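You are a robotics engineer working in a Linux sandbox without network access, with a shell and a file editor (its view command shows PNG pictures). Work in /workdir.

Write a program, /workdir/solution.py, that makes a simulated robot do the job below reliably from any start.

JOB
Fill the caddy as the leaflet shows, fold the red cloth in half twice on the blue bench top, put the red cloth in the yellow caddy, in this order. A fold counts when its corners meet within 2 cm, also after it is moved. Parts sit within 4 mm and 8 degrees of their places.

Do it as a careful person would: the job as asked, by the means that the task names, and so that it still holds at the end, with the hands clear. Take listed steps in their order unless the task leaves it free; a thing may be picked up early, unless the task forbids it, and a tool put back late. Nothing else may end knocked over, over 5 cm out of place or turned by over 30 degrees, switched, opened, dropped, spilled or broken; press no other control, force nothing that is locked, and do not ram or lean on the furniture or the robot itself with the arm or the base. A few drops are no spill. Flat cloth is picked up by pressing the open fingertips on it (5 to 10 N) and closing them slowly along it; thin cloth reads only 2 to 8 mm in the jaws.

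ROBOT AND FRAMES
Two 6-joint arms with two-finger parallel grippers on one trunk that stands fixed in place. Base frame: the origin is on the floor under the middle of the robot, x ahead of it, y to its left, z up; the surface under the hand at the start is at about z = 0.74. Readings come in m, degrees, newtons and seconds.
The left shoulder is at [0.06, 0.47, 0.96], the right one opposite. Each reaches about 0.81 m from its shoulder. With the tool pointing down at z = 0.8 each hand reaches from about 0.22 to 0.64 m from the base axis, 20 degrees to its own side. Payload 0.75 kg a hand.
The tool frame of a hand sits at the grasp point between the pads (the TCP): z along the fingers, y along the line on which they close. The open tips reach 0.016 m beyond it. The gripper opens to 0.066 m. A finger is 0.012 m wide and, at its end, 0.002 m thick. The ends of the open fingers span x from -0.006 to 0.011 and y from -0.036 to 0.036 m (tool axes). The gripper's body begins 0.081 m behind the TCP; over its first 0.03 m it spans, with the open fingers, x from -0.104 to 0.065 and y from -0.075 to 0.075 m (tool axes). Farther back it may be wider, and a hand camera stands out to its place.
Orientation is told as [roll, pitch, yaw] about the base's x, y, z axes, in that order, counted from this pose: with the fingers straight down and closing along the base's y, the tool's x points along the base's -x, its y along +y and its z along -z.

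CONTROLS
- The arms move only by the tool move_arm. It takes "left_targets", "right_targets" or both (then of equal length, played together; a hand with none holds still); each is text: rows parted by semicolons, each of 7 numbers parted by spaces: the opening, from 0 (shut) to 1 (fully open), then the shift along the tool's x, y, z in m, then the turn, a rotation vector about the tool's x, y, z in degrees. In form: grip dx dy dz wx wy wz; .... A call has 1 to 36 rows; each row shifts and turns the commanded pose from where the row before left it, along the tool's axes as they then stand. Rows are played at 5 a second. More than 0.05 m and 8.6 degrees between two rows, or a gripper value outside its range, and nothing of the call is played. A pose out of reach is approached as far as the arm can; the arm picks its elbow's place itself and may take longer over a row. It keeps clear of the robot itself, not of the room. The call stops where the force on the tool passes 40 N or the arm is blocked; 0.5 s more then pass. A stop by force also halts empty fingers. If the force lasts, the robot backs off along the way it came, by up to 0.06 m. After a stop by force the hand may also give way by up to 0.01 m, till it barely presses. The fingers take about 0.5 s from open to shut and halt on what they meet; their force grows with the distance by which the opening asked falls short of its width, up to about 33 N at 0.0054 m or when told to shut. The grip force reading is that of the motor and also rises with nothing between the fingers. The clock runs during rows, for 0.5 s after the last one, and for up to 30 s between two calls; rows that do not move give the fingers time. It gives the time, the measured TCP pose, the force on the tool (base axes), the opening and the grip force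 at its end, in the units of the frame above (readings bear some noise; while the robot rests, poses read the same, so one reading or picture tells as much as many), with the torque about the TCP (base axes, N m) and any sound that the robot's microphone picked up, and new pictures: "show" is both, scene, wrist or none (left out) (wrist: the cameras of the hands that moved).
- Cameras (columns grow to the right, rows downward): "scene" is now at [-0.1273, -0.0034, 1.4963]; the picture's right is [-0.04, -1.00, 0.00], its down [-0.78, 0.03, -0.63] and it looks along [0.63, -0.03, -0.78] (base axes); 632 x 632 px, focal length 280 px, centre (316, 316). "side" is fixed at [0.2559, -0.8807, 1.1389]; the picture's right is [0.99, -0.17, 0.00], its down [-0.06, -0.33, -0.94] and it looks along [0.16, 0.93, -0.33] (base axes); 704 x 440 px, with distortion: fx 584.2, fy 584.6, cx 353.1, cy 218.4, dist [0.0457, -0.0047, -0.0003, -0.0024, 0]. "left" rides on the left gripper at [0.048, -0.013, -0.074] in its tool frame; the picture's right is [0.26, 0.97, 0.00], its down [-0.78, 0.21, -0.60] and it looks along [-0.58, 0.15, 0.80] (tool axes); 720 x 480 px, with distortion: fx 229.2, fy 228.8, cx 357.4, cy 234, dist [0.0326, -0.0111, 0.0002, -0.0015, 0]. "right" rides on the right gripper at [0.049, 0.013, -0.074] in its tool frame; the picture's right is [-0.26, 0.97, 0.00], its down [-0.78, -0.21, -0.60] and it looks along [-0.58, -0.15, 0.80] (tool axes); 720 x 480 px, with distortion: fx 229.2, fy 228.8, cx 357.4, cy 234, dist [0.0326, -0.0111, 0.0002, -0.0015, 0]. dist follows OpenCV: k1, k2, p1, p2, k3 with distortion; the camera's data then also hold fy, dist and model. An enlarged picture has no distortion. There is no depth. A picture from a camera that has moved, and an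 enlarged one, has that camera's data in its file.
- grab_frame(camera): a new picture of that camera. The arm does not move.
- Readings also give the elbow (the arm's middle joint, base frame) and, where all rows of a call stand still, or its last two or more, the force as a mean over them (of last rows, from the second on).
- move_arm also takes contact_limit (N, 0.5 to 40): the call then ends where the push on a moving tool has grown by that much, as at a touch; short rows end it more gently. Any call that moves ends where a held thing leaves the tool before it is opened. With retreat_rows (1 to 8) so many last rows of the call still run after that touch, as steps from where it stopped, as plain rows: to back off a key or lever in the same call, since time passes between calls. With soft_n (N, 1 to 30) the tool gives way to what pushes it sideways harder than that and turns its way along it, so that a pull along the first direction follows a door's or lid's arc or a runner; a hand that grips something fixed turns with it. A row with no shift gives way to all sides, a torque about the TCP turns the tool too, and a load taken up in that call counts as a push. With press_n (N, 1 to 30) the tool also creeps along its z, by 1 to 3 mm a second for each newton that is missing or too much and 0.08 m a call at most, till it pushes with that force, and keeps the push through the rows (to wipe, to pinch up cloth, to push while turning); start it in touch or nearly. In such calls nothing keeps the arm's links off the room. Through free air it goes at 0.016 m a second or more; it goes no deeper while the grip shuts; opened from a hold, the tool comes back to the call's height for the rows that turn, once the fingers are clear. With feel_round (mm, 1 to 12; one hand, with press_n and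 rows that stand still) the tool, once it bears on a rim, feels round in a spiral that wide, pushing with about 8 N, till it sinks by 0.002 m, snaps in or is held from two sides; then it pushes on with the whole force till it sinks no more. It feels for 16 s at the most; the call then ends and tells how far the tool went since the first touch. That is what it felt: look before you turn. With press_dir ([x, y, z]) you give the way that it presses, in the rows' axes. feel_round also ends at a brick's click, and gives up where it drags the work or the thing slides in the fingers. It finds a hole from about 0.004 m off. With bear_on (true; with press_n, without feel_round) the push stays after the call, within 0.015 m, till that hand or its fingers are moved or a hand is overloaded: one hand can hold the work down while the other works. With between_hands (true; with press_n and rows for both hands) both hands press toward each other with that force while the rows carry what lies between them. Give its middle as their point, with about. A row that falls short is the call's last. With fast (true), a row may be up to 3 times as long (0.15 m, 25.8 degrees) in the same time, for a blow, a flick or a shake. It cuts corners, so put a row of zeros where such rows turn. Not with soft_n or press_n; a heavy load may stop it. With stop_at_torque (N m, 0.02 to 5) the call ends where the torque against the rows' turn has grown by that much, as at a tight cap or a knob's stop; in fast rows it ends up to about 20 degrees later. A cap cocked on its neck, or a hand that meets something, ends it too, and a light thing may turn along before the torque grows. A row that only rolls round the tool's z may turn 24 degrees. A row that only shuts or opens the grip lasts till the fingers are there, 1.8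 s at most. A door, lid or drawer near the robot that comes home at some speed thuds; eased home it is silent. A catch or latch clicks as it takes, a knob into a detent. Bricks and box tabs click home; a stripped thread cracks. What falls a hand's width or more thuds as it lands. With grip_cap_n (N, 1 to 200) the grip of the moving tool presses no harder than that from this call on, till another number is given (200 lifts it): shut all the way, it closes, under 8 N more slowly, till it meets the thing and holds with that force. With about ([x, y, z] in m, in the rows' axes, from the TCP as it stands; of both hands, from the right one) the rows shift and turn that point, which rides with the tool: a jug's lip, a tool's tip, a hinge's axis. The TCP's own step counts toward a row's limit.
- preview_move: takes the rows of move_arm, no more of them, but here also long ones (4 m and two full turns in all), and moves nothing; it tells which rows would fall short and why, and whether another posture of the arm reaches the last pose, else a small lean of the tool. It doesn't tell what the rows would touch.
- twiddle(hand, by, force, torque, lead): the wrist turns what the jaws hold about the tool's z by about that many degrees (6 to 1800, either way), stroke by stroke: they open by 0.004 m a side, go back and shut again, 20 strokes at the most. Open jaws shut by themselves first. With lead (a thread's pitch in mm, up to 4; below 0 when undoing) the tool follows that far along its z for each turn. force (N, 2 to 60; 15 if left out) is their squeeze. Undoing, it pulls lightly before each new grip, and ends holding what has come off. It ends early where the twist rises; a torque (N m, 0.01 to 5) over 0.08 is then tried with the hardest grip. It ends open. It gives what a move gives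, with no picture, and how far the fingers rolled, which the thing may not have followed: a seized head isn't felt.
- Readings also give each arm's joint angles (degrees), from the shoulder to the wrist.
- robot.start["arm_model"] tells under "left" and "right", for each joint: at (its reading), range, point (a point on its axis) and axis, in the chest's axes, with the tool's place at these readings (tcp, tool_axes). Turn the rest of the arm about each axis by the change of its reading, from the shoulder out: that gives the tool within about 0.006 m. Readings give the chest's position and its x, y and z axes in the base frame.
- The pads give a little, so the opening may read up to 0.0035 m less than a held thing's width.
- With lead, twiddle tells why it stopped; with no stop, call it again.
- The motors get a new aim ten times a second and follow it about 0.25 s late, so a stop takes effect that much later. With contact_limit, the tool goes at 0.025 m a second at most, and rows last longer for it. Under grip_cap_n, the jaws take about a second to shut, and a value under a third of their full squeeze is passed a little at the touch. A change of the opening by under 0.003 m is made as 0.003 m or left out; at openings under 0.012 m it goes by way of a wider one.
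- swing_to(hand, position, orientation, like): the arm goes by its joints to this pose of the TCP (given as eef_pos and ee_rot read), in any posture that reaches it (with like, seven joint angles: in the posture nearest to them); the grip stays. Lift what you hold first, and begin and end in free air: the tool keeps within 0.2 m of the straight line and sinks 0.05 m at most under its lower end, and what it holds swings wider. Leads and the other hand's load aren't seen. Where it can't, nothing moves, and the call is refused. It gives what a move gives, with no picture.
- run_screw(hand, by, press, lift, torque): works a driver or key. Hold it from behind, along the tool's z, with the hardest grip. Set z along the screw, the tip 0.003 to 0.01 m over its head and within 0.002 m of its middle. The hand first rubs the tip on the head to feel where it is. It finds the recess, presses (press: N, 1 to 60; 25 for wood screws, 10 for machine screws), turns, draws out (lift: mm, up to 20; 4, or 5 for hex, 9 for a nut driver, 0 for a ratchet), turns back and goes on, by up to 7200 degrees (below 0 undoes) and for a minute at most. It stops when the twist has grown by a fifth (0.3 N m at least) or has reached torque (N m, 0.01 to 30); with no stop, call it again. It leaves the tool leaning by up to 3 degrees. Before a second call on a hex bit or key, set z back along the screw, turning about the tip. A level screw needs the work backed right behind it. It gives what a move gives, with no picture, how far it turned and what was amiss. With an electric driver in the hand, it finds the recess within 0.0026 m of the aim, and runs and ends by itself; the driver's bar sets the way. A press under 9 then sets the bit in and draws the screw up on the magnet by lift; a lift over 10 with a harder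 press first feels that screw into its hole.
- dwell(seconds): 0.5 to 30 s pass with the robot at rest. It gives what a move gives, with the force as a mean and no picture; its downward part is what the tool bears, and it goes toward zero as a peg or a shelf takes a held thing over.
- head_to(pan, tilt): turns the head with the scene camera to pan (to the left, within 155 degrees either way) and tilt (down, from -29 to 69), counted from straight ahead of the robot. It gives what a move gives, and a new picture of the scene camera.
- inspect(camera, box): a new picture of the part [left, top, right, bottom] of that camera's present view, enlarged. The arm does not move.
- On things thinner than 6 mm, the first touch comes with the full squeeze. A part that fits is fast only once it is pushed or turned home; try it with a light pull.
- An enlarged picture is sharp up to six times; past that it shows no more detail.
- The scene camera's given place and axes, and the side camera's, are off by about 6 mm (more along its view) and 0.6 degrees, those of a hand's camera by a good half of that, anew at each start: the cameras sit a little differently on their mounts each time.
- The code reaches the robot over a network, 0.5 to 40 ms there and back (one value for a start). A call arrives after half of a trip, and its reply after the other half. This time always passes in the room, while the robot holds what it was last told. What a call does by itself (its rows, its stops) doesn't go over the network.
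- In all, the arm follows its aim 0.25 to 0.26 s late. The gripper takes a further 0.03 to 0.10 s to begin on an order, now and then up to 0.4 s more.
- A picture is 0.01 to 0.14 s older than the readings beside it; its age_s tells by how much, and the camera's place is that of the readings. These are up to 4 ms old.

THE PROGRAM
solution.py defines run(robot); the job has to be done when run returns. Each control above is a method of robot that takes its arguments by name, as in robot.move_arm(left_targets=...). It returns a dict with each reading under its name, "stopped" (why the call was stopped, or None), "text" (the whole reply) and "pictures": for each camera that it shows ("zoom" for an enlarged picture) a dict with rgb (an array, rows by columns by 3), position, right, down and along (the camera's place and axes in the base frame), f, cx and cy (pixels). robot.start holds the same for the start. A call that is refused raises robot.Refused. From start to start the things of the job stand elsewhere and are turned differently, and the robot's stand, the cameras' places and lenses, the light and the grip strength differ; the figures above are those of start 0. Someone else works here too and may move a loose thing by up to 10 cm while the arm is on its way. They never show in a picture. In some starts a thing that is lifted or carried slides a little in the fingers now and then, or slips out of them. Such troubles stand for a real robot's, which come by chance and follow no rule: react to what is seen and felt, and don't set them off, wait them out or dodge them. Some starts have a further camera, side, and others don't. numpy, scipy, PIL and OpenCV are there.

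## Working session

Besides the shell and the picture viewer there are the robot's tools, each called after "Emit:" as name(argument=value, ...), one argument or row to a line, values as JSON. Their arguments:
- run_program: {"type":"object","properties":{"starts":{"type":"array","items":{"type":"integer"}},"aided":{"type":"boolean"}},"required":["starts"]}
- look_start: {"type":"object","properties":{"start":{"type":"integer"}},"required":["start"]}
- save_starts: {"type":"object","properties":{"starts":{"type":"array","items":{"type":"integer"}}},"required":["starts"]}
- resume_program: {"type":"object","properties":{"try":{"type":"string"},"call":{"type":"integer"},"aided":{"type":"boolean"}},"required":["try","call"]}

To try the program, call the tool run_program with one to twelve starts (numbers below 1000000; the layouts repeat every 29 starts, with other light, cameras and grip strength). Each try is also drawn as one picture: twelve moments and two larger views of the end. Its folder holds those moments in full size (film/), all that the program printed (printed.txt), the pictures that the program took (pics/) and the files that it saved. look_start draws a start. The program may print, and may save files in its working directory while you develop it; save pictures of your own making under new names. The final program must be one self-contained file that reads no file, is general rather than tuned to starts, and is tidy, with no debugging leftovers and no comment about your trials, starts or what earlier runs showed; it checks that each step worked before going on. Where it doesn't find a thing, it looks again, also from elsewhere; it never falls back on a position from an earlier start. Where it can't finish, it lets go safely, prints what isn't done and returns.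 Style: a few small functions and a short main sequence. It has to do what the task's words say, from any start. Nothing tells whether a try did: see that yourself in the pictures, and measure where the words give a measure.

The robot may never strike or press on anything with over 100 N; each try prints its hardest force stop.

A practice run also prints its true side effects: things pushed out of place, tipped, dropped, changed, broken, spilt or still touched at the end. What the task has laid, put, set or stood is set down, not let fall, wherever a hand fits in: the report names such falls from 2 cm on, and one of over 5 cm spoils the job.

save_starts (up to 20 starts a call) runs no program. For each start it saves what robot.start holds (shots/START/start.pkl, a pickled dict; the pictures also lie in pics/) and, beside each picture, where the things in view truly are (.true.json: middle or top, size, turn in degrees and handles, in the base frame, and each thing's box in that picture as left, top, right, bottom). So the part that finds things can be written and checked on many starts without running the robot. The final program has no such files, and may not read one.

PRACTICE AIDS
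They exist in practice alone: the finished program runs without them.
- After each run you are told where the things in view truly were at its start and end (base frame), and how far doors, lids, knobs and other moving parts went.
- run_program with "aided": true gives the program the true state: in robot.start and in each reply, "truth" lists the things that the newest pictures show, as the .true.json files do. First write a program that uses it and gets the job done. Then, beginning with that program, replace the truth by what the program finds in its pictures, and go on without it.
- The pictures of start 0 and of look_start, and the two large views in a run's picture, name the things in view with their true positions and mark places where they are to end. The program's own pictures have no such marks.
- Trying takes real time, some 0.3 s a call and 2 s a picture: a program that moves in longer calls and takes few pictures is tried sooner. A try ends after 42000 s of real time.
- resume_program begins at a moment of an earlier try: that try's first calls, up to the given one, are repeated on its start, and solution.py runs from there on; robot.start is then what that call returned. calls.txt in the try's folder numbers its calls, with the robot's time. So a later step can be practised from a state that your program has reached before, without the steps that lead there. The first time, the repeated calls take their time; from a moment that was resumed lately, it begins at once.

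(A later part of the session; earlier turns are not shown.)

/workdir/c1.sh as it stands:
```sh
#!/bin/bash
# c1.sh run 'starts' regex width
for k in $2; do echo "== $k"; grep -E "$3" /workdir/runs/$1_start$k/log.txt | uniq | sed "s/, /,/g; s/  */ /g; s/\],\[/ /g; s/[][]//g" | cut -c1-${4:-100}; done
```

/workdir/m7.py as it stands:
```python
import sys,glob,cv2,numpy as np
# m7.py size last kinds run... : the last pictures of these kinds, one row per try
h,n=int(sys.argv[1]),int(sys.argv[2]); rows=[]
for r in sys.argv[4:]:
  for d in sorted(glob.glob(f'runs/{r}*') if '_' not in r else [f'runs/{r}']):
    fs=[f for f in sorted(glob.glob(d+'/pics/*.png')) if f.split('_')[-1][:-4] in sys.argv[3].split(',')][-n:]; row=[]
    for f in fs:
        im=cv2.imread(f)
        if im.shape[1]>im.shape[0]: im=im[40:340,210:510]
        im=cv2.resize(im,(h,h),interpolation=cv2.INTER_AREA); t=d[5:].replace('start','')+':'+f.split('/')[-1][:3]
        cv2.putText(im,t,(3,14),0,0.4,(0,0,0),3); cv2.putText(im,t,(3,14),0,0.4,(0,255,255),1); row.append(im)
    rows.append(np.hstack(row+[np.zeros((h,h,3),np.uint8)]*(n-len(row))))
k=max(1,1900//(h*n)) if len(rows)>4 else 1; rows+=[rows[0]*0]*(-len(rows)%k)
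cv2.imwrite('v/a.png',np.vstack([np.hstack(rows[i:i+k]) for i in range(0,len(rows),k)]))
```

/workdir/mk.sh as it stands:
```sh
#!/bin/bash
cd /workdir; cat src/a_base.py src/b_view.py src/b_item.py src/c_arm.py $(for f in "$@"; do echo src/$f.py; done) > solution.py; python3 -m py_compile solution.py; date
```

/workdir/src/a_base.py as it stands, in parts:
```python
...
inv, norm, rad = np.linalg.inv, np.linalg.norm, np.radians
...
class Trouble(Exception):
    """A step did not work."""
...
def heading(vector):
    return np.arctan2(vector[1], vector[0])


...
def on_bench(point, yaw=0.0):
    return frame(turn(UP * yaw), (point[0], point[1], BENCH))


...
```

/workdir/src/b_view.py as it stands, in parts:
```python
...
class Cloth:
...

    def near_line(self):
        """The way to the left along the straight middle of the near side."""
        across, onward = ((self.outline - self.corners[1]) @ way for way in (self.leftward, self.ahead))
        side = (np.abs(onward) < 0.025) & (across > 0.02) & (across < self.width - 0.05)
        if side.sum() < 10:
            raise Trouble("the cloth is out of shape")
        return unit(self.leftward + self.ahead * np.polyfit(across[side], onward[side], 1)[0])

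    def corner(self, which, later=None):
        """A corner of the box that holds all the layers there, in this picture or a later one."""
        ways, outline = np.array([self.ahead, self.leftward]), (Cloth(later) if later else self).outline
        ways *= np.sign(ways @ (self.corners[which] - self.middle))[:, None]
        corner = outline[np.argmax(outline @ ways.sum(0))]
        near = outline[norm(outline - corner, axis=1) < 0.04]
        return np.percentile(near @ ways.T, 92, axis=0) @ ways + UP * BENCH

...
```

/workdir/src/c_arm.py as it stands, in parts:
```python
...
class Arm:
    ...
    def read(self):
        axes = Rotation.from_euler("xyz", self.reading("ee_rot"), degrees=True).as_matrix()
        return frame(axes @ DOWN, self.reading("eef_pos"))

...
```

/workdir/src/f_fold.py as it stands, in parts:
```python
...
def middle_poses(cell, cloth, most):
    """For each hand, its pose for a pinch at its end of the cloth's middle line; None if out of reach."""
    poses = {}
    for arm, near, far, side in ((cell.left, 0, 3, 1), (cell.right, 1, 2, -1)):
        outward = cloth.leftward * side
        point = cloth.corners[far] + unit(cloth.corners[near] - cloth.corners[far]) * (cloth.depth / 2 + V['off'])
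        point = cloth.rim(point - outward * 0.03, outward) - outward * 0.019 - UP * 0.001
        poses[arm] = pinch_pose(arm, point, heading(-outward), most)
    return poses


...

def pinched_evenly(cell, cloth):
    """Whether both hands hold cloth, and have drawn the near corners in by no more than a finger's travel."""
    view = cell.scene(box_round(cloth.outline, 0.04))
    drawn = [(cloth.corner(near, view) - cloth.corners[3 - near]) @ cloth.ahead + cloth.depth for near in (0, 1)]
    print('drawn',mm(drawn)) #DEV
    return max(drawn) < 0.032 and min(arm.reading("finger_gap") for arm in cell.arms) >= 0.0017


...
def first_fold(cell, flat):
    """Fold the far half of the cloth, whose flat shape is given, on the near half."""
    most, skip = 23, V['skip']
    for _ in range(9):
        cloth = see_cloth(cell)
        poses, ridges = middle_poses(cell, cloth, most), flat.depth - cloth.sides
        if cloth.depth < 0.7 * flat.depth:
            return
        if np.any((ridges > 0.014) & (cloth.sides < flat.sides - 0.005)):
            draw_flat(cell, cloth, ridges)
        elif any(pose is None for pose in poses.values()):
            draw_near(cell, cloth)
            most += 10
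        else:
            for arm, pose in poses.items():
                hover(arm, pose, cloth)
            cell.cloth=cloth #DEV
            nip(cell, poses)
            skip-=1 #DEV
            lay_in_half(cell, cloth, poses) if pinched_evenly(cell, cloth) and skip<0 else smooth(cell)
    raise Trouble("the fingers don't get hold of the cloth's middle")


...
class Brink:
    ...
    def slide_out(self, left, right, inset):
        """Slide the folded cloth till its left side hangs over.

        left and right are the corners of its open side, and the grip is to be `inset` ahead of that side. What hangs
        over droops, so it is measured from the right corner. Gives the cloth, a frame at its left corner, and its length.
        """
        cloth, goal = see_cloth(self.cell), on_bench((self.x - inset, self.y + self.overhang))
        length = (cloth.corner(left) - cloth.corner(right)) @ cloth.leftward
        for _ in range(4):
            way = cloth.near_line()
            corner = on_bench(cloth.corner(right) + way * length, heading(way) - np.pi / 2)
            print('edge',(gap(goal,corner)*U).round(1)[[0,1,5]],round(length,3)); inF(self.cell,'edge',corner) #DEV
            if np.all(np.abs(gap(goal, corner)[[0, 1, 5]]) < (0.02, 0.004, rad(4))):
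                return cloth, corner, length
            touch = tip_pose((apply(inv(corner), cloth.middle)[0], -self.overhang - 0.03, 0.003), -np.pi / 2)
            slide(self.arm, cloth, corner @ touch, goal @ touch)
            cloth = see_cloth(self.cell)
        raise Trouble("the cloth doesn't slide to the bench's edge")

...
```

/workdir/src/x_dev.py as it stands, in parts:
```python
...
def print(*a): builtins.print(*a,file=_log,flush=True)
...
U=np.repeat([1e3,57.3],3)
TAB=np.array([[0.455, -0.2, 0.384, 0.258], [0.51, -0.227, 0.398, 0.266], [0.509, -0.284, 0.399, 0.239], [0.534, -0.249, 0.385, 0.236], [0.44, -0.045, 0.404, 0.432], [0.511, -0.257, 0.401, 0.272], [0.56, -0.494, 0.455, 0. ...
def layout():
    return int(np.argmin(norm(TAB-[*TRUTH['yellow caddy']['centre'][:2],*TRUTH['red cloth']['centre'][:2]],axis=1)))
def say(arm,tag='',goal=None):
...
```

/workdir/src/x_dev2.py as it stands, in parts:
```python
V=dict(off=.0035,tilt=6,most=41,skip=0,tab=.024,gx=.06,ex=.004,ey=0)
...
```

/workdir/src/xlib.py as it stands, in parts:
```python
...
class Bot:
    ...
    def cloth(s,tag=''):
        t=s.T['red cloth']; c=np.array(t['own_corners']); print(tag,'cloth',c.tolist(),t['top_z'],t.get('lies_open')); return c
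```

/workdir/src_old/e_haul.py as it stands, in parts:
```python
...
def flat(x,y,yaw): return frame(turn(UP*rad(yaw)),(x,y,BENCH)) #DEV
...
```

Emit:
run_program(
  starts=[6,12,16,19,21,22,23,28],
  aided=true,
)

```text
start 6: the program ran to its end; ended at 124 s after 104 calls; force stops 0; side effects: none; picture: runs/085_start6/film.png
truly, at the start (base frame, m): red capped bottle middle [0.347, -0.332, 0.782], turned 48.0 degrees; green capped bottle middle [0.399, -0.254, 0.782], turned -22.0 degrees; blue capped bottle middle [0.354, -0.482, 0.782], turned -89.0 degrees; purple capped bottle middle [0.318, -0.593, 0.782], turned -29.0 degrees; small spirit bottle middle [0.311, -0.209, 0.785], turned -120.0 degrees; thermometer case middle [0.661, -0.174, 0.807], turned -106.0 degrees; black labelling marker middle [0.674, -0.128, 0.807], turned -106.0 degrees; red cloth middle [0.455, 0.02, 0.741], its own corners [[0.285, 0.205, 0.741], [0.318, -0.176, 0.742], [0.616, -0.159, 0.741], [0.583, 0.221, 0.741]], 100% lying open; blue bench top top [0.61, -0.095, 0.74], turned -90.0 degrees; yellow caddy top [0.574, -0.518, 0.745], turned 119.0 degrees; yellow caddy middle [0.56, -0.494, 0.757], turned 119.0 degrees; pen stand middle [0.667, -0.151, 0.755], turned -106.0 degrees
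truly, at the end (base frame, m): red capped bottle middle [0.347, -0.332, 0.782], turned 48.0 degrees; green capped bottle middle [0.399, -0.254, 0.782], turned -22.0 degrees; blue capped bottle middle [0.354, -0.482, 0.782], turned -89.0 degrees; purple capped bottle middle [0.318, -0.593, 0.782], turned -29.0 degrees; small spirit bottle middle [0.311, -0.209, 0.785], turned -120.0 degrees; thermometer case middle [0.661, -0.174, 0.807], turned -106.0 degrees; black labelling marker middle [0.674, -0.128, 0.807], turned -106.0 degrees; red cloth middle [0.38, 0.363, 0.742], its own corners [[0.439, 0.561, 0.727], [0.453, 0.183, 0.741], [0.453, 0.171, 0.742], [0.445, 0.552, 0.739]], 53% lying open; blue bench top top [0.61, -0.095, 0.74], turned -90.0 degrees; yellow caddy top [0.574, -0.518, 0.745], turned 119.0 degrees

start 12: the program ran to its end; ended at 116 s after 95 calls; force stops 0; side effects: none; picture: runs/085_start12/film.png
truly, at the start (base frame, m): red capped bottle middle [0.269, -0.446, 0.782], turned -63.0 degrees; green capped bottle middle [0.274, -0.356, 0.782], turned -107.0 degrees; blue capped bottle middle [0.263, -0.554, 0.782], turned -49.0 degrees; purple capped bottle middle [0.42, -0.227, 0.782], turned 9.0 degrees; small spirit bottle middle [0.35, -0.222, 0.785], turned 122.0 degrees; thermometer case middle [0.643, -0.229, 0.807], turned -94.0 degrees; black labelling marker middle [0.646, -0.181, 0.807], turned -94.0 degrees; red cloth middle [0.415, 0.072, 0.741], its own corners [[0.259, 0.269, 0.741], [0.263, -0.113, 0.742], [0.562, -0.119, 0.741], [0.558, 0.263, 0.741]], 100% lying open; blue bench top top [0.56, -0.095, 0.74], turned -90.0 degrees; yellow caddy top [0.467, -0.477, 0.745], turned 75.0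 degrees; yellow caddy middle [0.474, -0.45, 0.757], turned 75.0 degrees; leaflet middle [0.682, 0.089, 0.873], turned -89.0 degrees; pen stand middle [0.645, -0.205, 0.755], turned -94.0 degrees
truly, at the end (base frame, m): red capped bottle middle [0.269, -0.446, 0.782], turned -63.0 degrees; green capped bottle middle [0.274, -0.356, 0.782], turned -107.0 degrees; blue capped bottle middle [0.263, -0.554, 0.782], turned -49.0 degrees; purple capped bottle middle [0.42, -0.227, 0.782], turned 9.0 degrees; small spirit bottle middle [0.35, -0.222, 0.785], turned 122.0 degrees; thermometer case middle [0.643, -0.229, 0.807], turned -94.0 degrees; black labelling marker middle [0.646, -0.181, 0.807], turned -94.0 degrees; red cloth middle [0.372, 0.36, 0.742], its own corners [[0.425, 0.56, 0.729], [0.449, 0.182, 0.741], [0.45, 0.171, 0.742], [0.433, 0.548, 0.74]], 53% lying open; blue bench top top [0.56, -0.095, 0.74], turned -90.0 degrees; yellow caddy top [0.467, -0.477, 0.745], turned 75.0 degrees; yellow caddy middle [0.474, -0.45, 0.757], turned 75.0 degrees

start 16: the program ran to its end; ended at 130 s after 105 calls; force stops 0; side effects: none; picture: runs/085_start16/film.png
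truly, at the start (base frame, m): red capped bottle middle [0.245, -0.377, 0.782], turned -179.0 degrees; green capped bottle middle [0.29, -0.186, 0.782], turned -55.0 degrees; blue capped bottle middle [0.268, -0.467, 0.782], turned 67.0 degrees; purple capped bottle middle [0.285, -0.256, 0.782], turned -70.0 degrees; small spirit bottle middle [0.296, -0.33, 0.785], turned 51.0 degrees; thermometer case middle [0.594, -0.124, 0.807], turned -88.0 degrees; black labelling marker middle [0.593, -0.076, 0.807], turned -88.0 degrees; red cloth middle [0.383, 0.118, 0.741], its own corners [[0.239, 0.324, 0.741], [0.221, -0.058, 0.742], [0.518, -0.081, 0.741], [0.537, 0.3, 0.741]], 100% lying open; blue bench top top [0.56, 0.005, 0.74], turned -90.0 degrees; yellow caddy top [0.521, -0.32, 0.745], turned -121.0 degrees; yellow caddy middle [0.507, -0.344, 0.757], turned -121.0 degrees; pen stand middle [0.593, -0.1, 0.755], turned -88.0 degrees; leaflet middle [0.765, 0.106, 0.873], turned -94.0 degrees
truly, at the end (base frame, m): red capped bottle middle [0.245, -0.377, 0.782], turned -179.0 degrees; green capped bottle middle [0.29, -0.186, 0.782], turned -55.0 degrees; blue capped bottle middle [0.268, -0.467, 0.782], turned 67.0 degrees; purple capped bottle middle [0.285, -0.256, 0.782], turned -70.0 degrees; small spirit bottle middle [0.296, -0.33, 0.785], turned 51.0 degrees; thermometer case middle [0.594, -0.124, 0.807], turned -88.0 degrees; black labelling marker middle [0.593, -0.076, 0.807], turned -88.0 degrees; red cloth middle [0.371, 0.466, 0.742], its own corners [[0.433, 0.66, 0.725], [0.436, 0.283, 0.741], [0.443, 0.275, 0.742], [0.438, 0.655, 0.737]], 53% lying open; blue bench top top [0.56, 0.005, 0.74], turned -90.0 degrees; yellow caddy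 top [0.521, -0.32, 0.745], turned -121.0 degrees

start 19: the program ran to its end; ended at 111 s after 88 calls; force stops 0; side effects: none; picture: runs/085_start19/film.png
truly, at the start (base frame, m): red capped bottle middle [0.289, -0.35, 0.782], turned 92.0 degrees; green capped bottle middle [0.371, -0.133, 0.782], turned 115.0 degrees; blue capped bottle middle [0.24, -0.276, 0.782], turned -91.0 degrees; purple capped bottle middle [0.265, -0.432, 0.782], turned -9.0 degrees; small spirit bottle middle [0.232, -0.227, 0.785], turned -100.0 degrees; thermometer case middle [0.604, -0.099, 0.807], turned -100.0 degrees; black labelling marker middle [0.612, -0.052, 0.807], turned -100.0 degrees; red cloth middle [0.418, 0.088, 0.741], its own corners [[0.254, 0.279, 0.741], [0.274, -0.103, 0.742], [0.573, -0.097, 0.741], [0.553, 0.285, 0.741]], 100% lying open; blue bench top top [0.56, 0.005, 0.74], turned -90.0 degrees; yellow caddy top [0.509, -0.32, 0.745], turned -172.0 degrees; yellow caddy middle [0.481, -0.324, 0.757], turned -172.0 degrees; pen stand middle [0.608, -0.076, 0.755], turned -100.0 degrees; leaflet middle [0.769, 0.062, 0.873], turned -94.0 degrees
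truly, at the end (base frame, m): red capped bottle middle [0.289, -0.35, 0.782], turned 92.0 degrees; green capped bottle middle [0.372, -0.141, 0.782], turned 115.0 degrees; blue capped bottle middle [0.24, -0.276, 0.782], turned -91.0 degrees; purple capped bottle middle [0.265, -0.432, 0.782], turned -9.0 degrees; small spirit bottle middle [0.232, -0.227, 0.785], turned -100.0 degrees; thermometer case middle [0.604, -0.099, 0.807], turned -100.0 degrees; black labelling marker middle [0.612, -0.052, 0.807], turned -100.0 degrees; red cloth middle [0.362, 0.46, 0.742], its own corners [[0.421, 0.658, 0.73], [0.434, 0.279, 0.741], [0.433, 0.269, 0.742], [0.426, 0.651, 0.74]], 53% lying open; blue bench top top [0.56, 0.005, 0.74], turned -90.0 degrees; yellow caddy top [0.509, -0.32, 0.745], turned -172.0 degrees

start 21: the program ran to its end; ended at 133 s after 112 calls; force stops 0; side effects: none; picture: runs/085_start21/film.png
truly, at the start (base frame, m): red capped bottle middle [0.276, -0.443, 0.782], turned 178.0 degrees; green capped bottle middle [0.284, -0.244, 0.782], turned 101.0 degrees; blue capped bottle middle [0.326, -0.587, 0.782], turned 141.0 degrees; purple capped bottle middle [0.334, -0.172, 0.782], turned 89.0 degrees; small spirit bottle middle [0.439, -0.173, 0.785], turned -179.0 degrees; thermometer case middle [0.614, -0.236, 0.807], turned -87.0 degrees; black labelling marker middle [0.612, -0.188, 0.807], turned -87.0 degrees; red cloth middle [0.377, 0.079, 0.741], its own corners [[0.209, 0.266, 0.741], [0.237, -0.115, 0.742], [0.536, -0.102, 0.741], [0.508, 0.278, 0.741]], 100% lying open; blue bench top top [0.56, -0.045, 0.74], turned -90.0 degrees; yellow caddy top [0.447, -0.434, 0.745], turned 91.0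 degrees; yellow caddy middle [0.447, -0.406, 0.757], turned 91.0 degrees; pen stand middle [0.613, -0.212, 0.755], turned -87.0 degrees
truly, at the end (base frame, m): red capped bottle middle [0.276, -0.443, 0.782], turned 178.0 degrees; green capped bottle middle [0.284, -0.244, 0.782], turned 101.0 degrees; blue capped bottle middle [0.326, -0.587, 0.782], turned 141.0 degrees; purple capped bottle middle [0.334, -0.172, 0.782], turned 89.0 degrees; small spirit bottle middle [0.439, -0.173, 0.785], turned -179.0 degrees; thermometer case middle [0.614, -0.236, 0.807], turned -87.0 degrees; black labelling marker middle [0.612, -0.188, 0.807], turned -87.0 degrees; red cloth middle [0.365, 0.411, 0.742], its own corners [[0.419, 0.61, 0.729], [0.439, 0.233, 0.741], [0.444, 0.221, 0.742], [0.425, 0.6, 0.74]], 53% lying open; blue bench top top [0.56, -0.045, 0.74], turned -90.0 degrees; yellow caddy top [0.447, -0.434, 0.745], turned 91.0 degrees

start 22: the program ran to its end; ended at 122 s after 97 calls; force stops 0; side effects: none; picture: runs/085_start22/film.png
truly, at the start (base frame, m): red capped bottle middle [0.297, -0.306, 0.782], turned -107.0 degrees; green capped bottle middle [0.274, -0.135, 0.782], turned -90.0 degrees; blue capped bottle middle [0.319, -0.209, 0.782], turned -173.0 degrees; purple capped bottle middle [0.34, -0.522, 0.782], turned 178.0 degrees; small spirit bottle middle [0.29, -0.4, 0.785], turned 161.0 degrees; thermometer case middle [0.663, -0.127, 0.807], turned -81.0 degrees; black labelling marker middle [0.655, -0.08, 0.807], turned -81.0 degrees; red cloth middle [0.388, 0.114, 0.741], its own corners [[0.209, 0.29, 0.741], [0.261, -0.089, 0.742], [0.558, -0.057, 0.741], [0.506, 0.321, 0.741]],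 100% lying open; blue bench top top [0.56, 0.005, 0.74], turned -90.0 degrees; yellow caddy top [0.554, -0.321, 0.745], turned 172.0 degrees; yellow caddy middle [0.526, -0.317, 0.757], turned 172.0 degrees; pen stand middle [0.659, -0.104, 0.755], turned -81.0 degrees; leaflet middle [0.727, 0.201, 0.873], turned -99.0 degrees
truly, at the end (base frame, m): red capped bottle middle [0.297, -0.306, 0.782], turned -107.0 degrees; green capped bottle middle [0.274, -0.135, 0.782], turned -90.0 degrees; blue capped bottle middle [0.319, -0.209, 0.782], turned -173.0 degrees; purple capped bottle middle [0.34, -0.522, 0.782], turned 178.0 degrees; small spirit bottle middle [0.29, -0.4, 0.785], turned 161.0 degrees; thermometer case middle [0.663, -0.127, 0.807], turned -81.0 degrees; black labelling marker middle [0.655, -0.08, 0.807], turned -81.0 degrees; red cloth middle [0.361, 0.463, 0.742], its own corners [[0.423, 0.659, 0.728], [0.429, 0.282, 0.741], [0.431, 0.271, 0.742], [0.425, 0.652, 0.74]], 52% lying open; blue bench top top [0.56, 0.005, 0.74], turned -90.0 degrees; yellow caddy top [0.554, -0.321, 0.745], turned 172.0 degrees

start 23: the program ran to its end; ended at 175 s after 144 calls; force stops 0; side effects: none; picture: runs/085_start23/film.png
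truly, at the start (base frame, m): red capped bottle middle [0.268, -0.536, 0.782], turned 158.0 degrees; green capped bottle middle [0.476, -0.12, 0.782], turned 154.0 degrees; blue capped bottle middle [0.276, -0.342, 0.782], turned -62.0 degrees; purple capped bottle middle [0.237, -0.421, 0.782], turned -87.0 degrees; small spirit bottle middle [0.385, -0.136, 0.785], turned 146.0 degrees; thermometer case middle [0.615, -0.082, 0.807], turned -71.0 degrees; black labelling marker middle [0.599, -0.037, 0.807], turned -71.0 degrees; red cloth middle [0.385, 0.134, 0.741], its own corners [[0.227, 0.329, 0.741], [0.236, -0.053, 0.742], [0.534, -0.055, 0.741], [0.526, 0.327, 0.741]], 100% lying open; blue bench top top [0.56, 0.005, 0.74], turned -90.0 degrees; yellow caddy top [0.453, -0.36, 0.745], turned 12.0 degrees; pen stand middle [0.607, -0.06, 0.755], turned -71.0 degrees; yellow caddy middle [0.48, -0.354, 0.757], turned 12.0 degrees; leaflet middle [0.773, 0.085, 0.873], turned -90.0 degrees
truly, at the end (base frame, m): red capped bottle middle [0.268, -0.536, 0.782], turned 158.0 degrees; green capped bottle middle [0.476, -0.12, 0.782], turned 154.0 degrees; blue capped bottle middle [0.276, -0.342, 0.782], turned -62.0 degrees; purple capped bottle middle [0.237, -0.421, 0.782], turned -87.0 degrees; small spirit bottle middle [0.385, -0.136, 0.785], turned 146.0 degrees; thermometer case middle [0.615, -0.082, 0.807], turned -71.0 degrees; black labelling marker middle [0.599, -0.037, 0.807], turned -71.0 degrees; red cloth middle [0.367, 0.467, 0.742], its own corners [[0.431, 0.66, 0.726], [0.419, 0.284, 0.741], [0.434, 0.275, 0.741], [0.438, 0.655, 0.737]], 53% lying open; blue bench top top [0.56, 0.005, 0.74], turned -90.0 degrees; yellow caddy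 top [0.453, -0.36, 0.745], turned 12.0 degrees

start 28: the program ran to its end; ended at 117 s after 94 calls; force stops 0; side effects: none; picture: runs/085_start28/film.png
truly, at the start (base frame, m): red capped bottle middle [0.336, -0.406, 0.782], turned -97.0 degrees; green capped bottle middle [0.446, -0.541, 0.782], turned -136.0 degrees; blue capped bottle middle [0.352, -0.308, 0.782], turned -153.0 degrees; purple capped bottle middle [0.453, -0.121, 0.782], turned -34.0 degrees; small spirit bottle middle [0.337, -0.247, 0.785], turned 89.0 degrees; thermometer case middle [0.589, -0.17, 0.807], turned -99.0 degrees; black labelling marker middle [0.596, -0.122, 0.807], turned -99.0 degrees; red cloth middle [0.419, 0.154, 0.741], its own corners [[0.247, 0.337, 0.741], [0.284, -0.044, 0.742], [0.582, -0.024, 0.741], [0.545, 0.356, 0.741]], 100% lying open; blue bench top top [0.56, 0.005, 0.74], turned -90.0 degrees; yellow caddy top [0.593, -0.339, 0.745], turned -178.0 degrees; pen stand middle [0.593, -0.146, 0.755], turned -99.0 degrees; yellow caddy middle [0.565, -0.34, 0.757], turned -178.0 degrees; leaflet middle [0.758, 0.078, 0.873], turned -88.0 degrees
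truly, at the end (base frame, m): red capped bottle middle [0.336, -0.406, 0.782], turned -97.0 degrees; green capped bottle middle [0.446, -0.541, 0.782], turned -136.0 degrees; blue capped bottle middle [0.352, -0.308, 0.782], turned -153.0 degrees; purple capped bottle middle [0.453, -0.121, 0.782], turned -34.0 degrees; small spirit bottle middle [0.337, -0.247, 0.785], turned 89.0 degrees; thermometer case middle [0.589, -0.17, 0.807], turned -99.0 degrees; black labelling marker middle [0.596, -0.122, 0.807], turned -99.0 degrees; red cloth middle [0.371, 0.458, 0.742], its own corners [[0.424, 0.659, 0.732], [0.449, 0.279, 0.741], [0.451, 0.269, 0.742], [0.431, 0.648, 0.741]], 54% lying open; blue bench top top [0.56, 0.005, 0.74], turned -90.0 degrees; yellow caddy top [0.593, -0.339, 0.745], turned -178.0 degrees
```

```bash
cd /workdir && ./c1.sh 085 "6 12 23" '^(Q|drawn|brink|felt|edge|align|STOP|TEXT|<run)' 110 | tr '\n' ';' | sed 's/==/\n==/g'; echo; ./c1.sh 085 "16 19 21 22 28" '^(Q|drawn|brink|align|STOP|TEXT|<run)' 110| tr '\n' ';' | sed 's/==/\n==/g'; python3 m7.py 300 2 zoom 085
```

```text
== 6;felt -0. -1. 1,-1,5 8.1,-6.1,24.3;felt -0. -1. 0,-1,1 9.7,-7.0,18.1;felt -0. -1. 0,-2,-4 8.8,7.8,19.0;felt -0. -1. 1,1,-1 -0.3,0.5,18.8;Q | t6 1 23,22 =0 g25 | t6 -4 18,19 =-2 g24;drawn 19,18;brink 0.5336;felt -0. -1. 1,5,-3 1.7,0.8,9.6;felt -0. -1. 1,1,0 -5.6,-3.0,10.2;felt -1. -0. -3,2,-4 4.5,23.8,-7.6;edge  56.4 -176.6 -2.  0.388;felt -0. -1. -1,0,-1 3.3,-2.0,11.9;edge 2.2 1.1 0.6 0.388;
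== 12;felt -0. -1. 1,-1,2 2.9,-2.2,19.0;felt -0. -1. -1,0,3 4.9,4.6,20.2;felt -0. -1. 3,2,0 1.1,1.5,11.9;Q | t6 -11 20,27 =-4 g26 | t6 -9 19,22 =-5 g26;drawn 18,16;brink 0.5345;felt -0. -1. 2,-1,-1 -3.6,-2.6,12.4;felt -1. -0. -1,-2,-2 6.8,21.7,-8.9;edge  34.4 -179.1 -1.1 0.391;felt -0. -1. 0,1,-2 4.3,-3.0,10.6;edge -0.7 -0.9 1.2 0.391;
== 23;felt -0. -1. 1,1,4 -5.9,2.4,31.5;felt -0. -1. 2,-1,1 -3.8,1.2,12.6;felt -0. -1. 1,2,4 5.0,6.9,21.4;felt -0. -1. 1,3,1 4.6,5.2,16.9;STOP 61.1 stopped in row 1 (right hand): the held thing left the tool; the commanded pose is now the measured ;Q | t6 -11 18,26 =-3 g26 | t6 -20 12,26 =-6 g0;drawn 19,10;felt -0. -1. 1,1,0 2.3,-1.5,27.4;felt -0. -1. -1,-3,0 7.0,9.5,18.5;STOP 100.9 stopped in row 1 (right hand): the held thing left the tool; the commanded pose is now the measured;Q | t6 -13 14,18 =-9 g26 | t6 -26 33,33 =-26 g26;drawn 15,29;brink 0.6449;felt -0. -1. 1,0,-1 1.9,3.1,16.9;felt -1. -0. -2,0,-5 5.0,25.0,-11.2;edge  25.4 -293.6 0.2 0.385;felt -0. -1. 0,0,-2 4.9,-1.7,14.1;edge -1.6 -7.9 -1.  0.385;felt -0. -1. -2,0,-2 5.7,0.5,6.9;edge -1.5 -2.5 -0.6 0.385;

== 16;STOP 54.9 stopped in row 8 (right hand): the held thing left the tool; the commanded pose is now the measured ;Q | t6 3 19,22 =6 g24 | t6 -5 15,24 =4 g21;drawn 20,12;brink 0.6208;
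== 19;STOP 49.1 stopped in row 8 (right hand): the held thing left the tool; the commanded pose is now the measured ;Q | t6 -10 17,23 =-3 g23 | t6 -14 12,37 =11 g21;drawn 16,9;brink 0.6212;
== 21;Q | t6 2 18,23 =6 g26 | t6 -1 19,22 =1 g26;drawn 18,14;brink 0.5765;
== 22;Q | t6 -18 17,28 =-6 g23 | t6 -5 23,22 =-6 g25;drawn 22,19;brink 0.6324;
== 28;Q | t6 -2 20,23 =1 g26 | t6 0 18,21 =3 g26;drawn 22,16;brink 0.6137;
```

View /workdir/v/a.png

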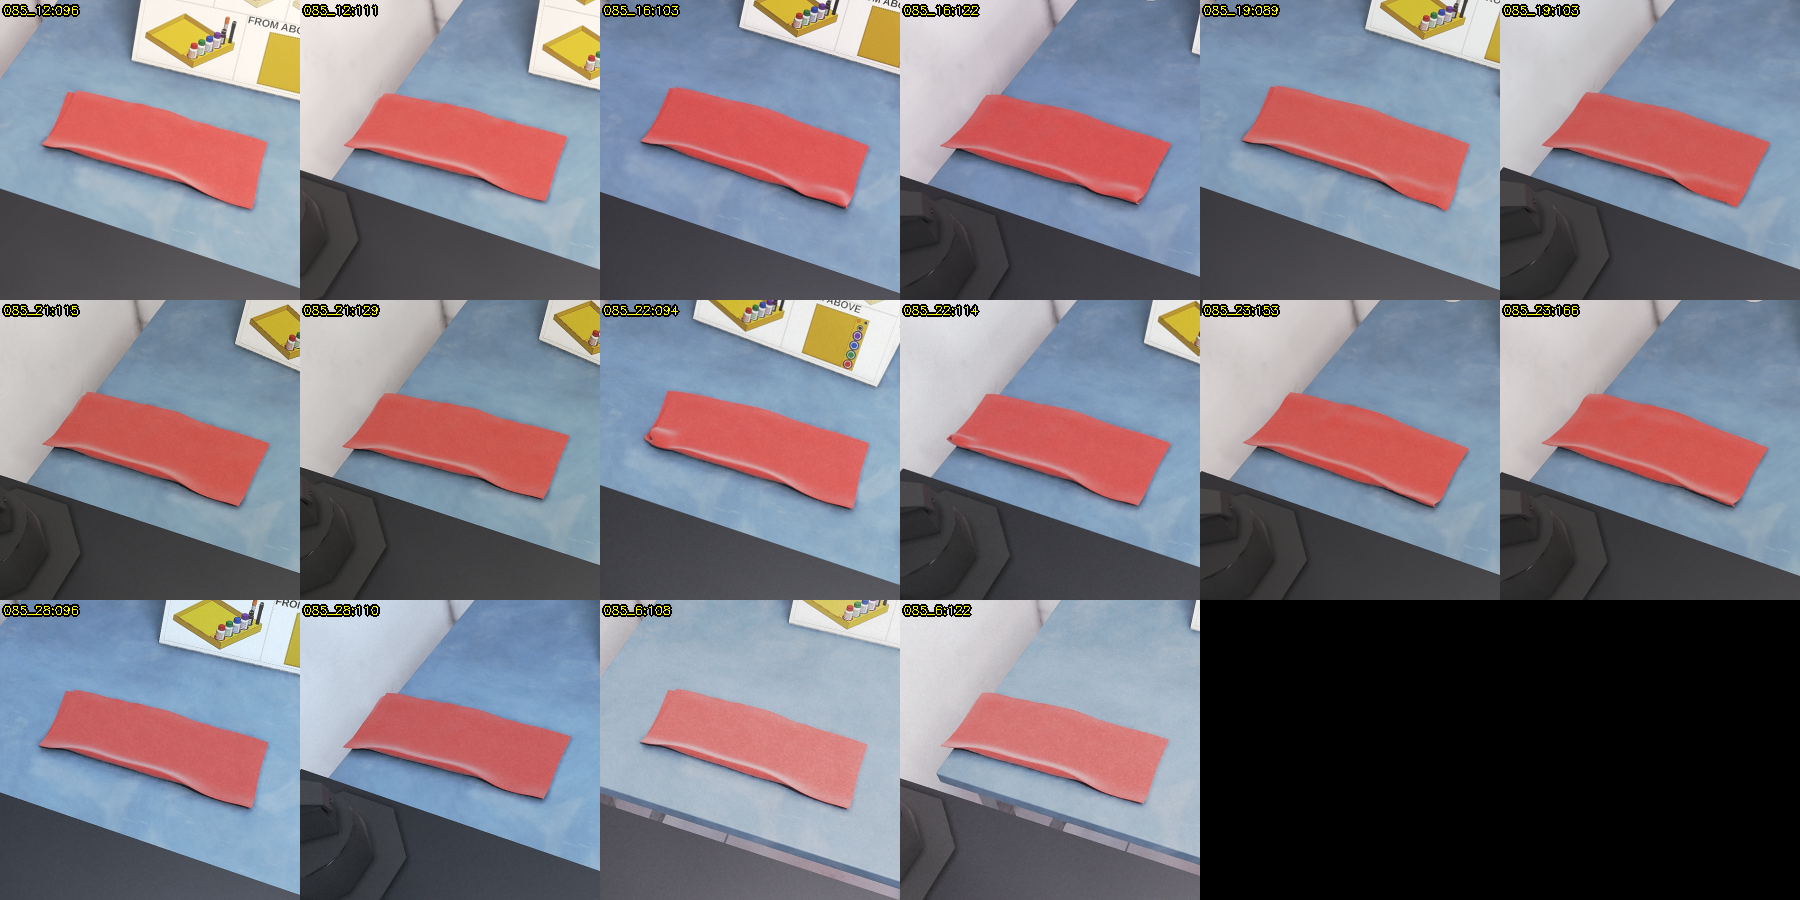

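```bash
cd /workdir && tail -8 runs/085_start12/log.txt | cut -c1-200; for k in 6 12 16 19 21 22 23 28; do echo -n "$k: "; grep -E "^C see" runs/085_start$k/log.txt | tail -3 | head -1 | grep -oE "pairs [0-9]+ [0-9]+" | tr '\n' ' '; grep -E "^F edge" runs/085_start$k/log.txt | head -1 | sed "s/, /,/g; s/\],\[/ /g; s/[][]//g" | cut -c1-70 | tr '\n' ' '; grep swing_to runs/085_start$k/calls.txt | tail -6 | awk '{printf "%s@%s ",$1,$2}'; echo; done
```

```text
                                           ~~~~~~~~~^^^^^^^^^^^^^^^^^^
  File "solution.py", line 90, in tool_pose
    return frame(turn(UP * yaw) @ turn([0, -tilt, 0]) @ DOWN, point)
  File "solution.py", line 41, in frame
    pose[:3, :3], pose[:3, 3] = axes, origin
                  ~~~~^^^^^^^
ValueError: setting an array element with a sequence. The requested array would exceed the maximum number of dimension of 1.

6: pairs 15 12 F edge -20,1,1 -13,-13,2 -4,-380,1 -4,-392,2 d -13,380 S 393 0.0657 65@81.5 66@84.3 73@88.2 90@108.2 93@111.1 102@123.1 
12: pairs 18 10 F edge -16,-1,1 -8,-17,2 0,-384,1 0,-394,2 d -12,380 S 393 0.0655 61@77.7 62@80.5 69@84.5 80@99.1 83@102.1 93@114.7 
16: pairs 10 11 F edge -16,1,1 -11,-8,2 -15,-382,1 -8,-390,2 d -2,382 S 391 0.0655 60@79.2 61@82.0 68@86.1 86@106.9 89@110.0 103@128.6 
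19: pairs 12 10 F edge -19,-1,1 -14,-11,2 -2,-383,1 -4,-393,2 d -13,382 S 393 0.0658 55@72.2 56@75.0 63@79.0 74@93.5 77@96.5 86@109.9 
21: pairs 16 26 F edge -15,0,1 -7,-14,2 -27,-379,1 -5,-392,1 d 5,379 S 392 0.0656 71@86.2 82@100.5 85@103.5 97@118.4 100@121.5 110@131.9 
22: pairs 11 11 F edge -17,-2,1 -15,-13,3 -2,-383,1 1,-394,2 d -15,381 S 392 0.0658 59@77.6 60@80.4 67@84.5 78@99.1 81@102.1 95@120.5 
23: pairs 12 18 F edge -2,-1,1 5,-11,1 -13,-380,1 3,-389,1 d 7,378 S 388 0.0656 107@130.1 118@144.4 121@147.4 130@161.1 133@164.3 142@174.2 
28: pairs 15 10 F edge -24,2,1 -17,-12,2 -7,-381,1 -5,-390,2 d -14,381 S 393 0.066 59@76.7 60@79.4 67@83.5 80@99.6 83@102.7 92@115.9 
```

```bash
cd /workdir && sed -i 's/^TAB=np.array/LAYS=np.array/; s/norm(TAB-\[/norm(LAYS-[/' src/x_dev.py && grep -E "^C see" runs/085_start21/log.txt | sed "s/, /,/g" | cut -c1-120 | uniq -f3; grep -E "^felt|^sight" runs/085_start21/log.txt | head -8; ls runs/085_start21/pics | sed -n '18,32p' | grep png | tr '\n' ' '; python3 - <<'E'
import cv2,glob,numpy as np
fs=sorted(glob.glob('runs/085_start21/pics/*_zoom.png')); print([f[-12:-9] for f in fs])
ims=[cv2.resize(cv2.imread(f),(480,480),interpolation=cv2.INTER_AREA) for f in fs if cv2.imread(f).shape[0]==cv2.imread(f).shape[1]][-9:-5]
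cv2.imwrite('v/a.png',np.hstack(ims))
E
```

```text
C see 27.2 [213,262,1] rel [[29,-381,1],[328,-367,0],[299,13,0]] S 492 pairs 299 299 0.743 1.0 
C see 83.3 [465,391,1] rel [[-28,-378,0],[-6,-392,0],[7,-14,1]] S 392 pairs 16 26 0.759 0.53 
C see 119.4 [442,600,-8] rel [[-1,-380,9],[3,-392,10],[6,-11,10]] S 392 pairs 16 13 0.759 0.54 
C see 132.9 [421,606,-11] rel [[21,-377,12],[26,-389,13],[6,-10,11]] S 390 pairs 16 13 0.759 0.53 
sight left 106 166 [ 0.8 -2.3  1.5  0.6 -0.   0.1]
sight right 116 166 [-1.2  8.2 -1.4  0.   0.2  0.2]
felt [-0. -1.] [4, -4, 2] [0.9, -1.2, 20.0]
felt [-0. -1.] [1, 0, -3] [7.1, 8.2, 12.3]
felt [-0. -1.] [1, 3, 0] [5.4, 7.9, 16.8]
felt [-0. -1.] [3, 2, -1] [-1.5, -2.8, 14.6]
felt [-1. -0.] [0, 1, -2] [-2.1, 18.2, -5.8]
sight left 88 136 [ 1.4  1.5 -7.7 -0.  -0.   0.2]
011_zoom.png 013_zoom.png 017_right.png 019_zoom.png 021_zoom.png 024_zoom.png 026_scene.png 027_zoom.png ['004', '009', '011', '013', '019', '021', '024', '027', '029', '059', '066', '067', '078', '080', '082', '098', '115', '129']
```

View /workdir/v/a.png

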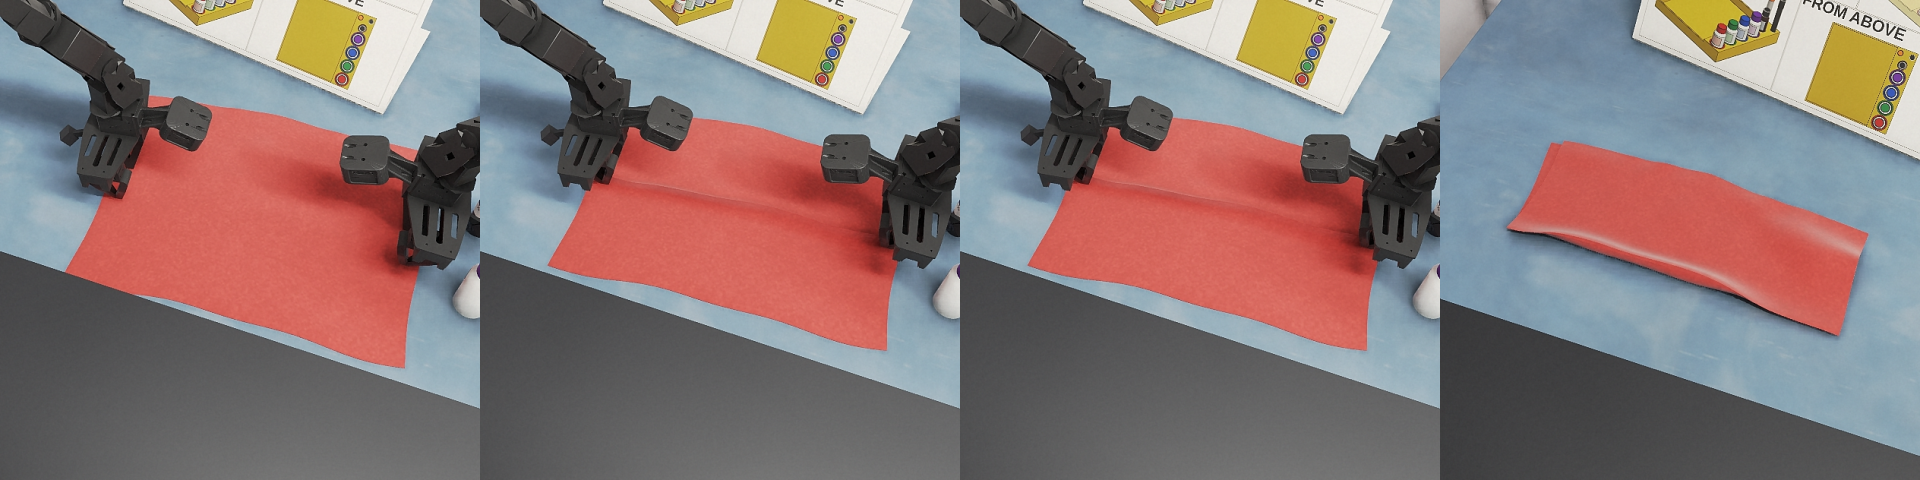

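```bash
cd /workdir && python3 - <<'E'
p='src/b_view.py'; s=open(p).read()
a=s.index('    def near_line(self'); b=s.index('    def corner(self')
s=s[:a]+'''    def side_frame(self, right, length):
        """A frame at a right corner, with its y along the near or far side there, fitted over some length."""
        across, onward = ((self.outline - self.corners[right]) @ way for way in (self.leftward, self.ahead))
        side = (np.abs(onward) < 0.035) & (across > 0.02) & (across < length)
        if side.sum() < 10:
            raise Trouble("the cloth is out of shape")
        return on_bench(self.corner(right), heading(self.ahead) - np.polyfit(across[side], onward[side], 1)[0])

'''+s[b:]
open(p,'w').write(s)
p='src/f_fold.py'; s=open(p).read()
s=s.replace('''        length = (cloth.corner(left) - cloth.corner(right)) @ cloth.leftward
        for _ in range(4):
            way = cloth.near_line()
            corner = on_bench(cloth.corner(right) + way * length, heading(way) - np.pi / 2)
''','''        side = cloth.corner(left) - cloth.corner(right)
        length = norm(side)
        offset = inv(cloth.side_frame(right, length - 0.05)) @ on_bench(cloth.corner(left), heading(side) - np.pi / 2)
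        for _ in range(4):
            corner = cloth.side_frame(right, length - 0.05) @ offset
''')
s=s.replace("for arm, near, far, side in ((cell.left, 0, 3, 1), (cell.right, 1, 2, -1)):","for arm, near, far, side, more in ((cell.left, 0, 3, 1, 0.001), (cell.right, 1, 2, -1, 0.003)):")
s=s.replace("(cloth.depth / 2 + V['off'])","(cloth.depth / 2 + more)")
s=s.replace("def pinched_evenly(cell, cloth):","def pinched_evenly(cell, cloth, depth):").replace("@ cloth.ahead + cloth.depth for near","@ cloth.ahead + depth for near").replace("pinched_evenly(cell, cloth) and","pinched_evenly(cell, cloth, flat.depth) and")
open(p,'w').write(s)
E
sed -i 's/ex=.004/ex=.0/' src/x_dev2.py; ./mk.sh d_fill e_haul f_fold x_dev x_dev2 g3
```

```text
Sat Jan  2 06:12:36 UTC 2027
```

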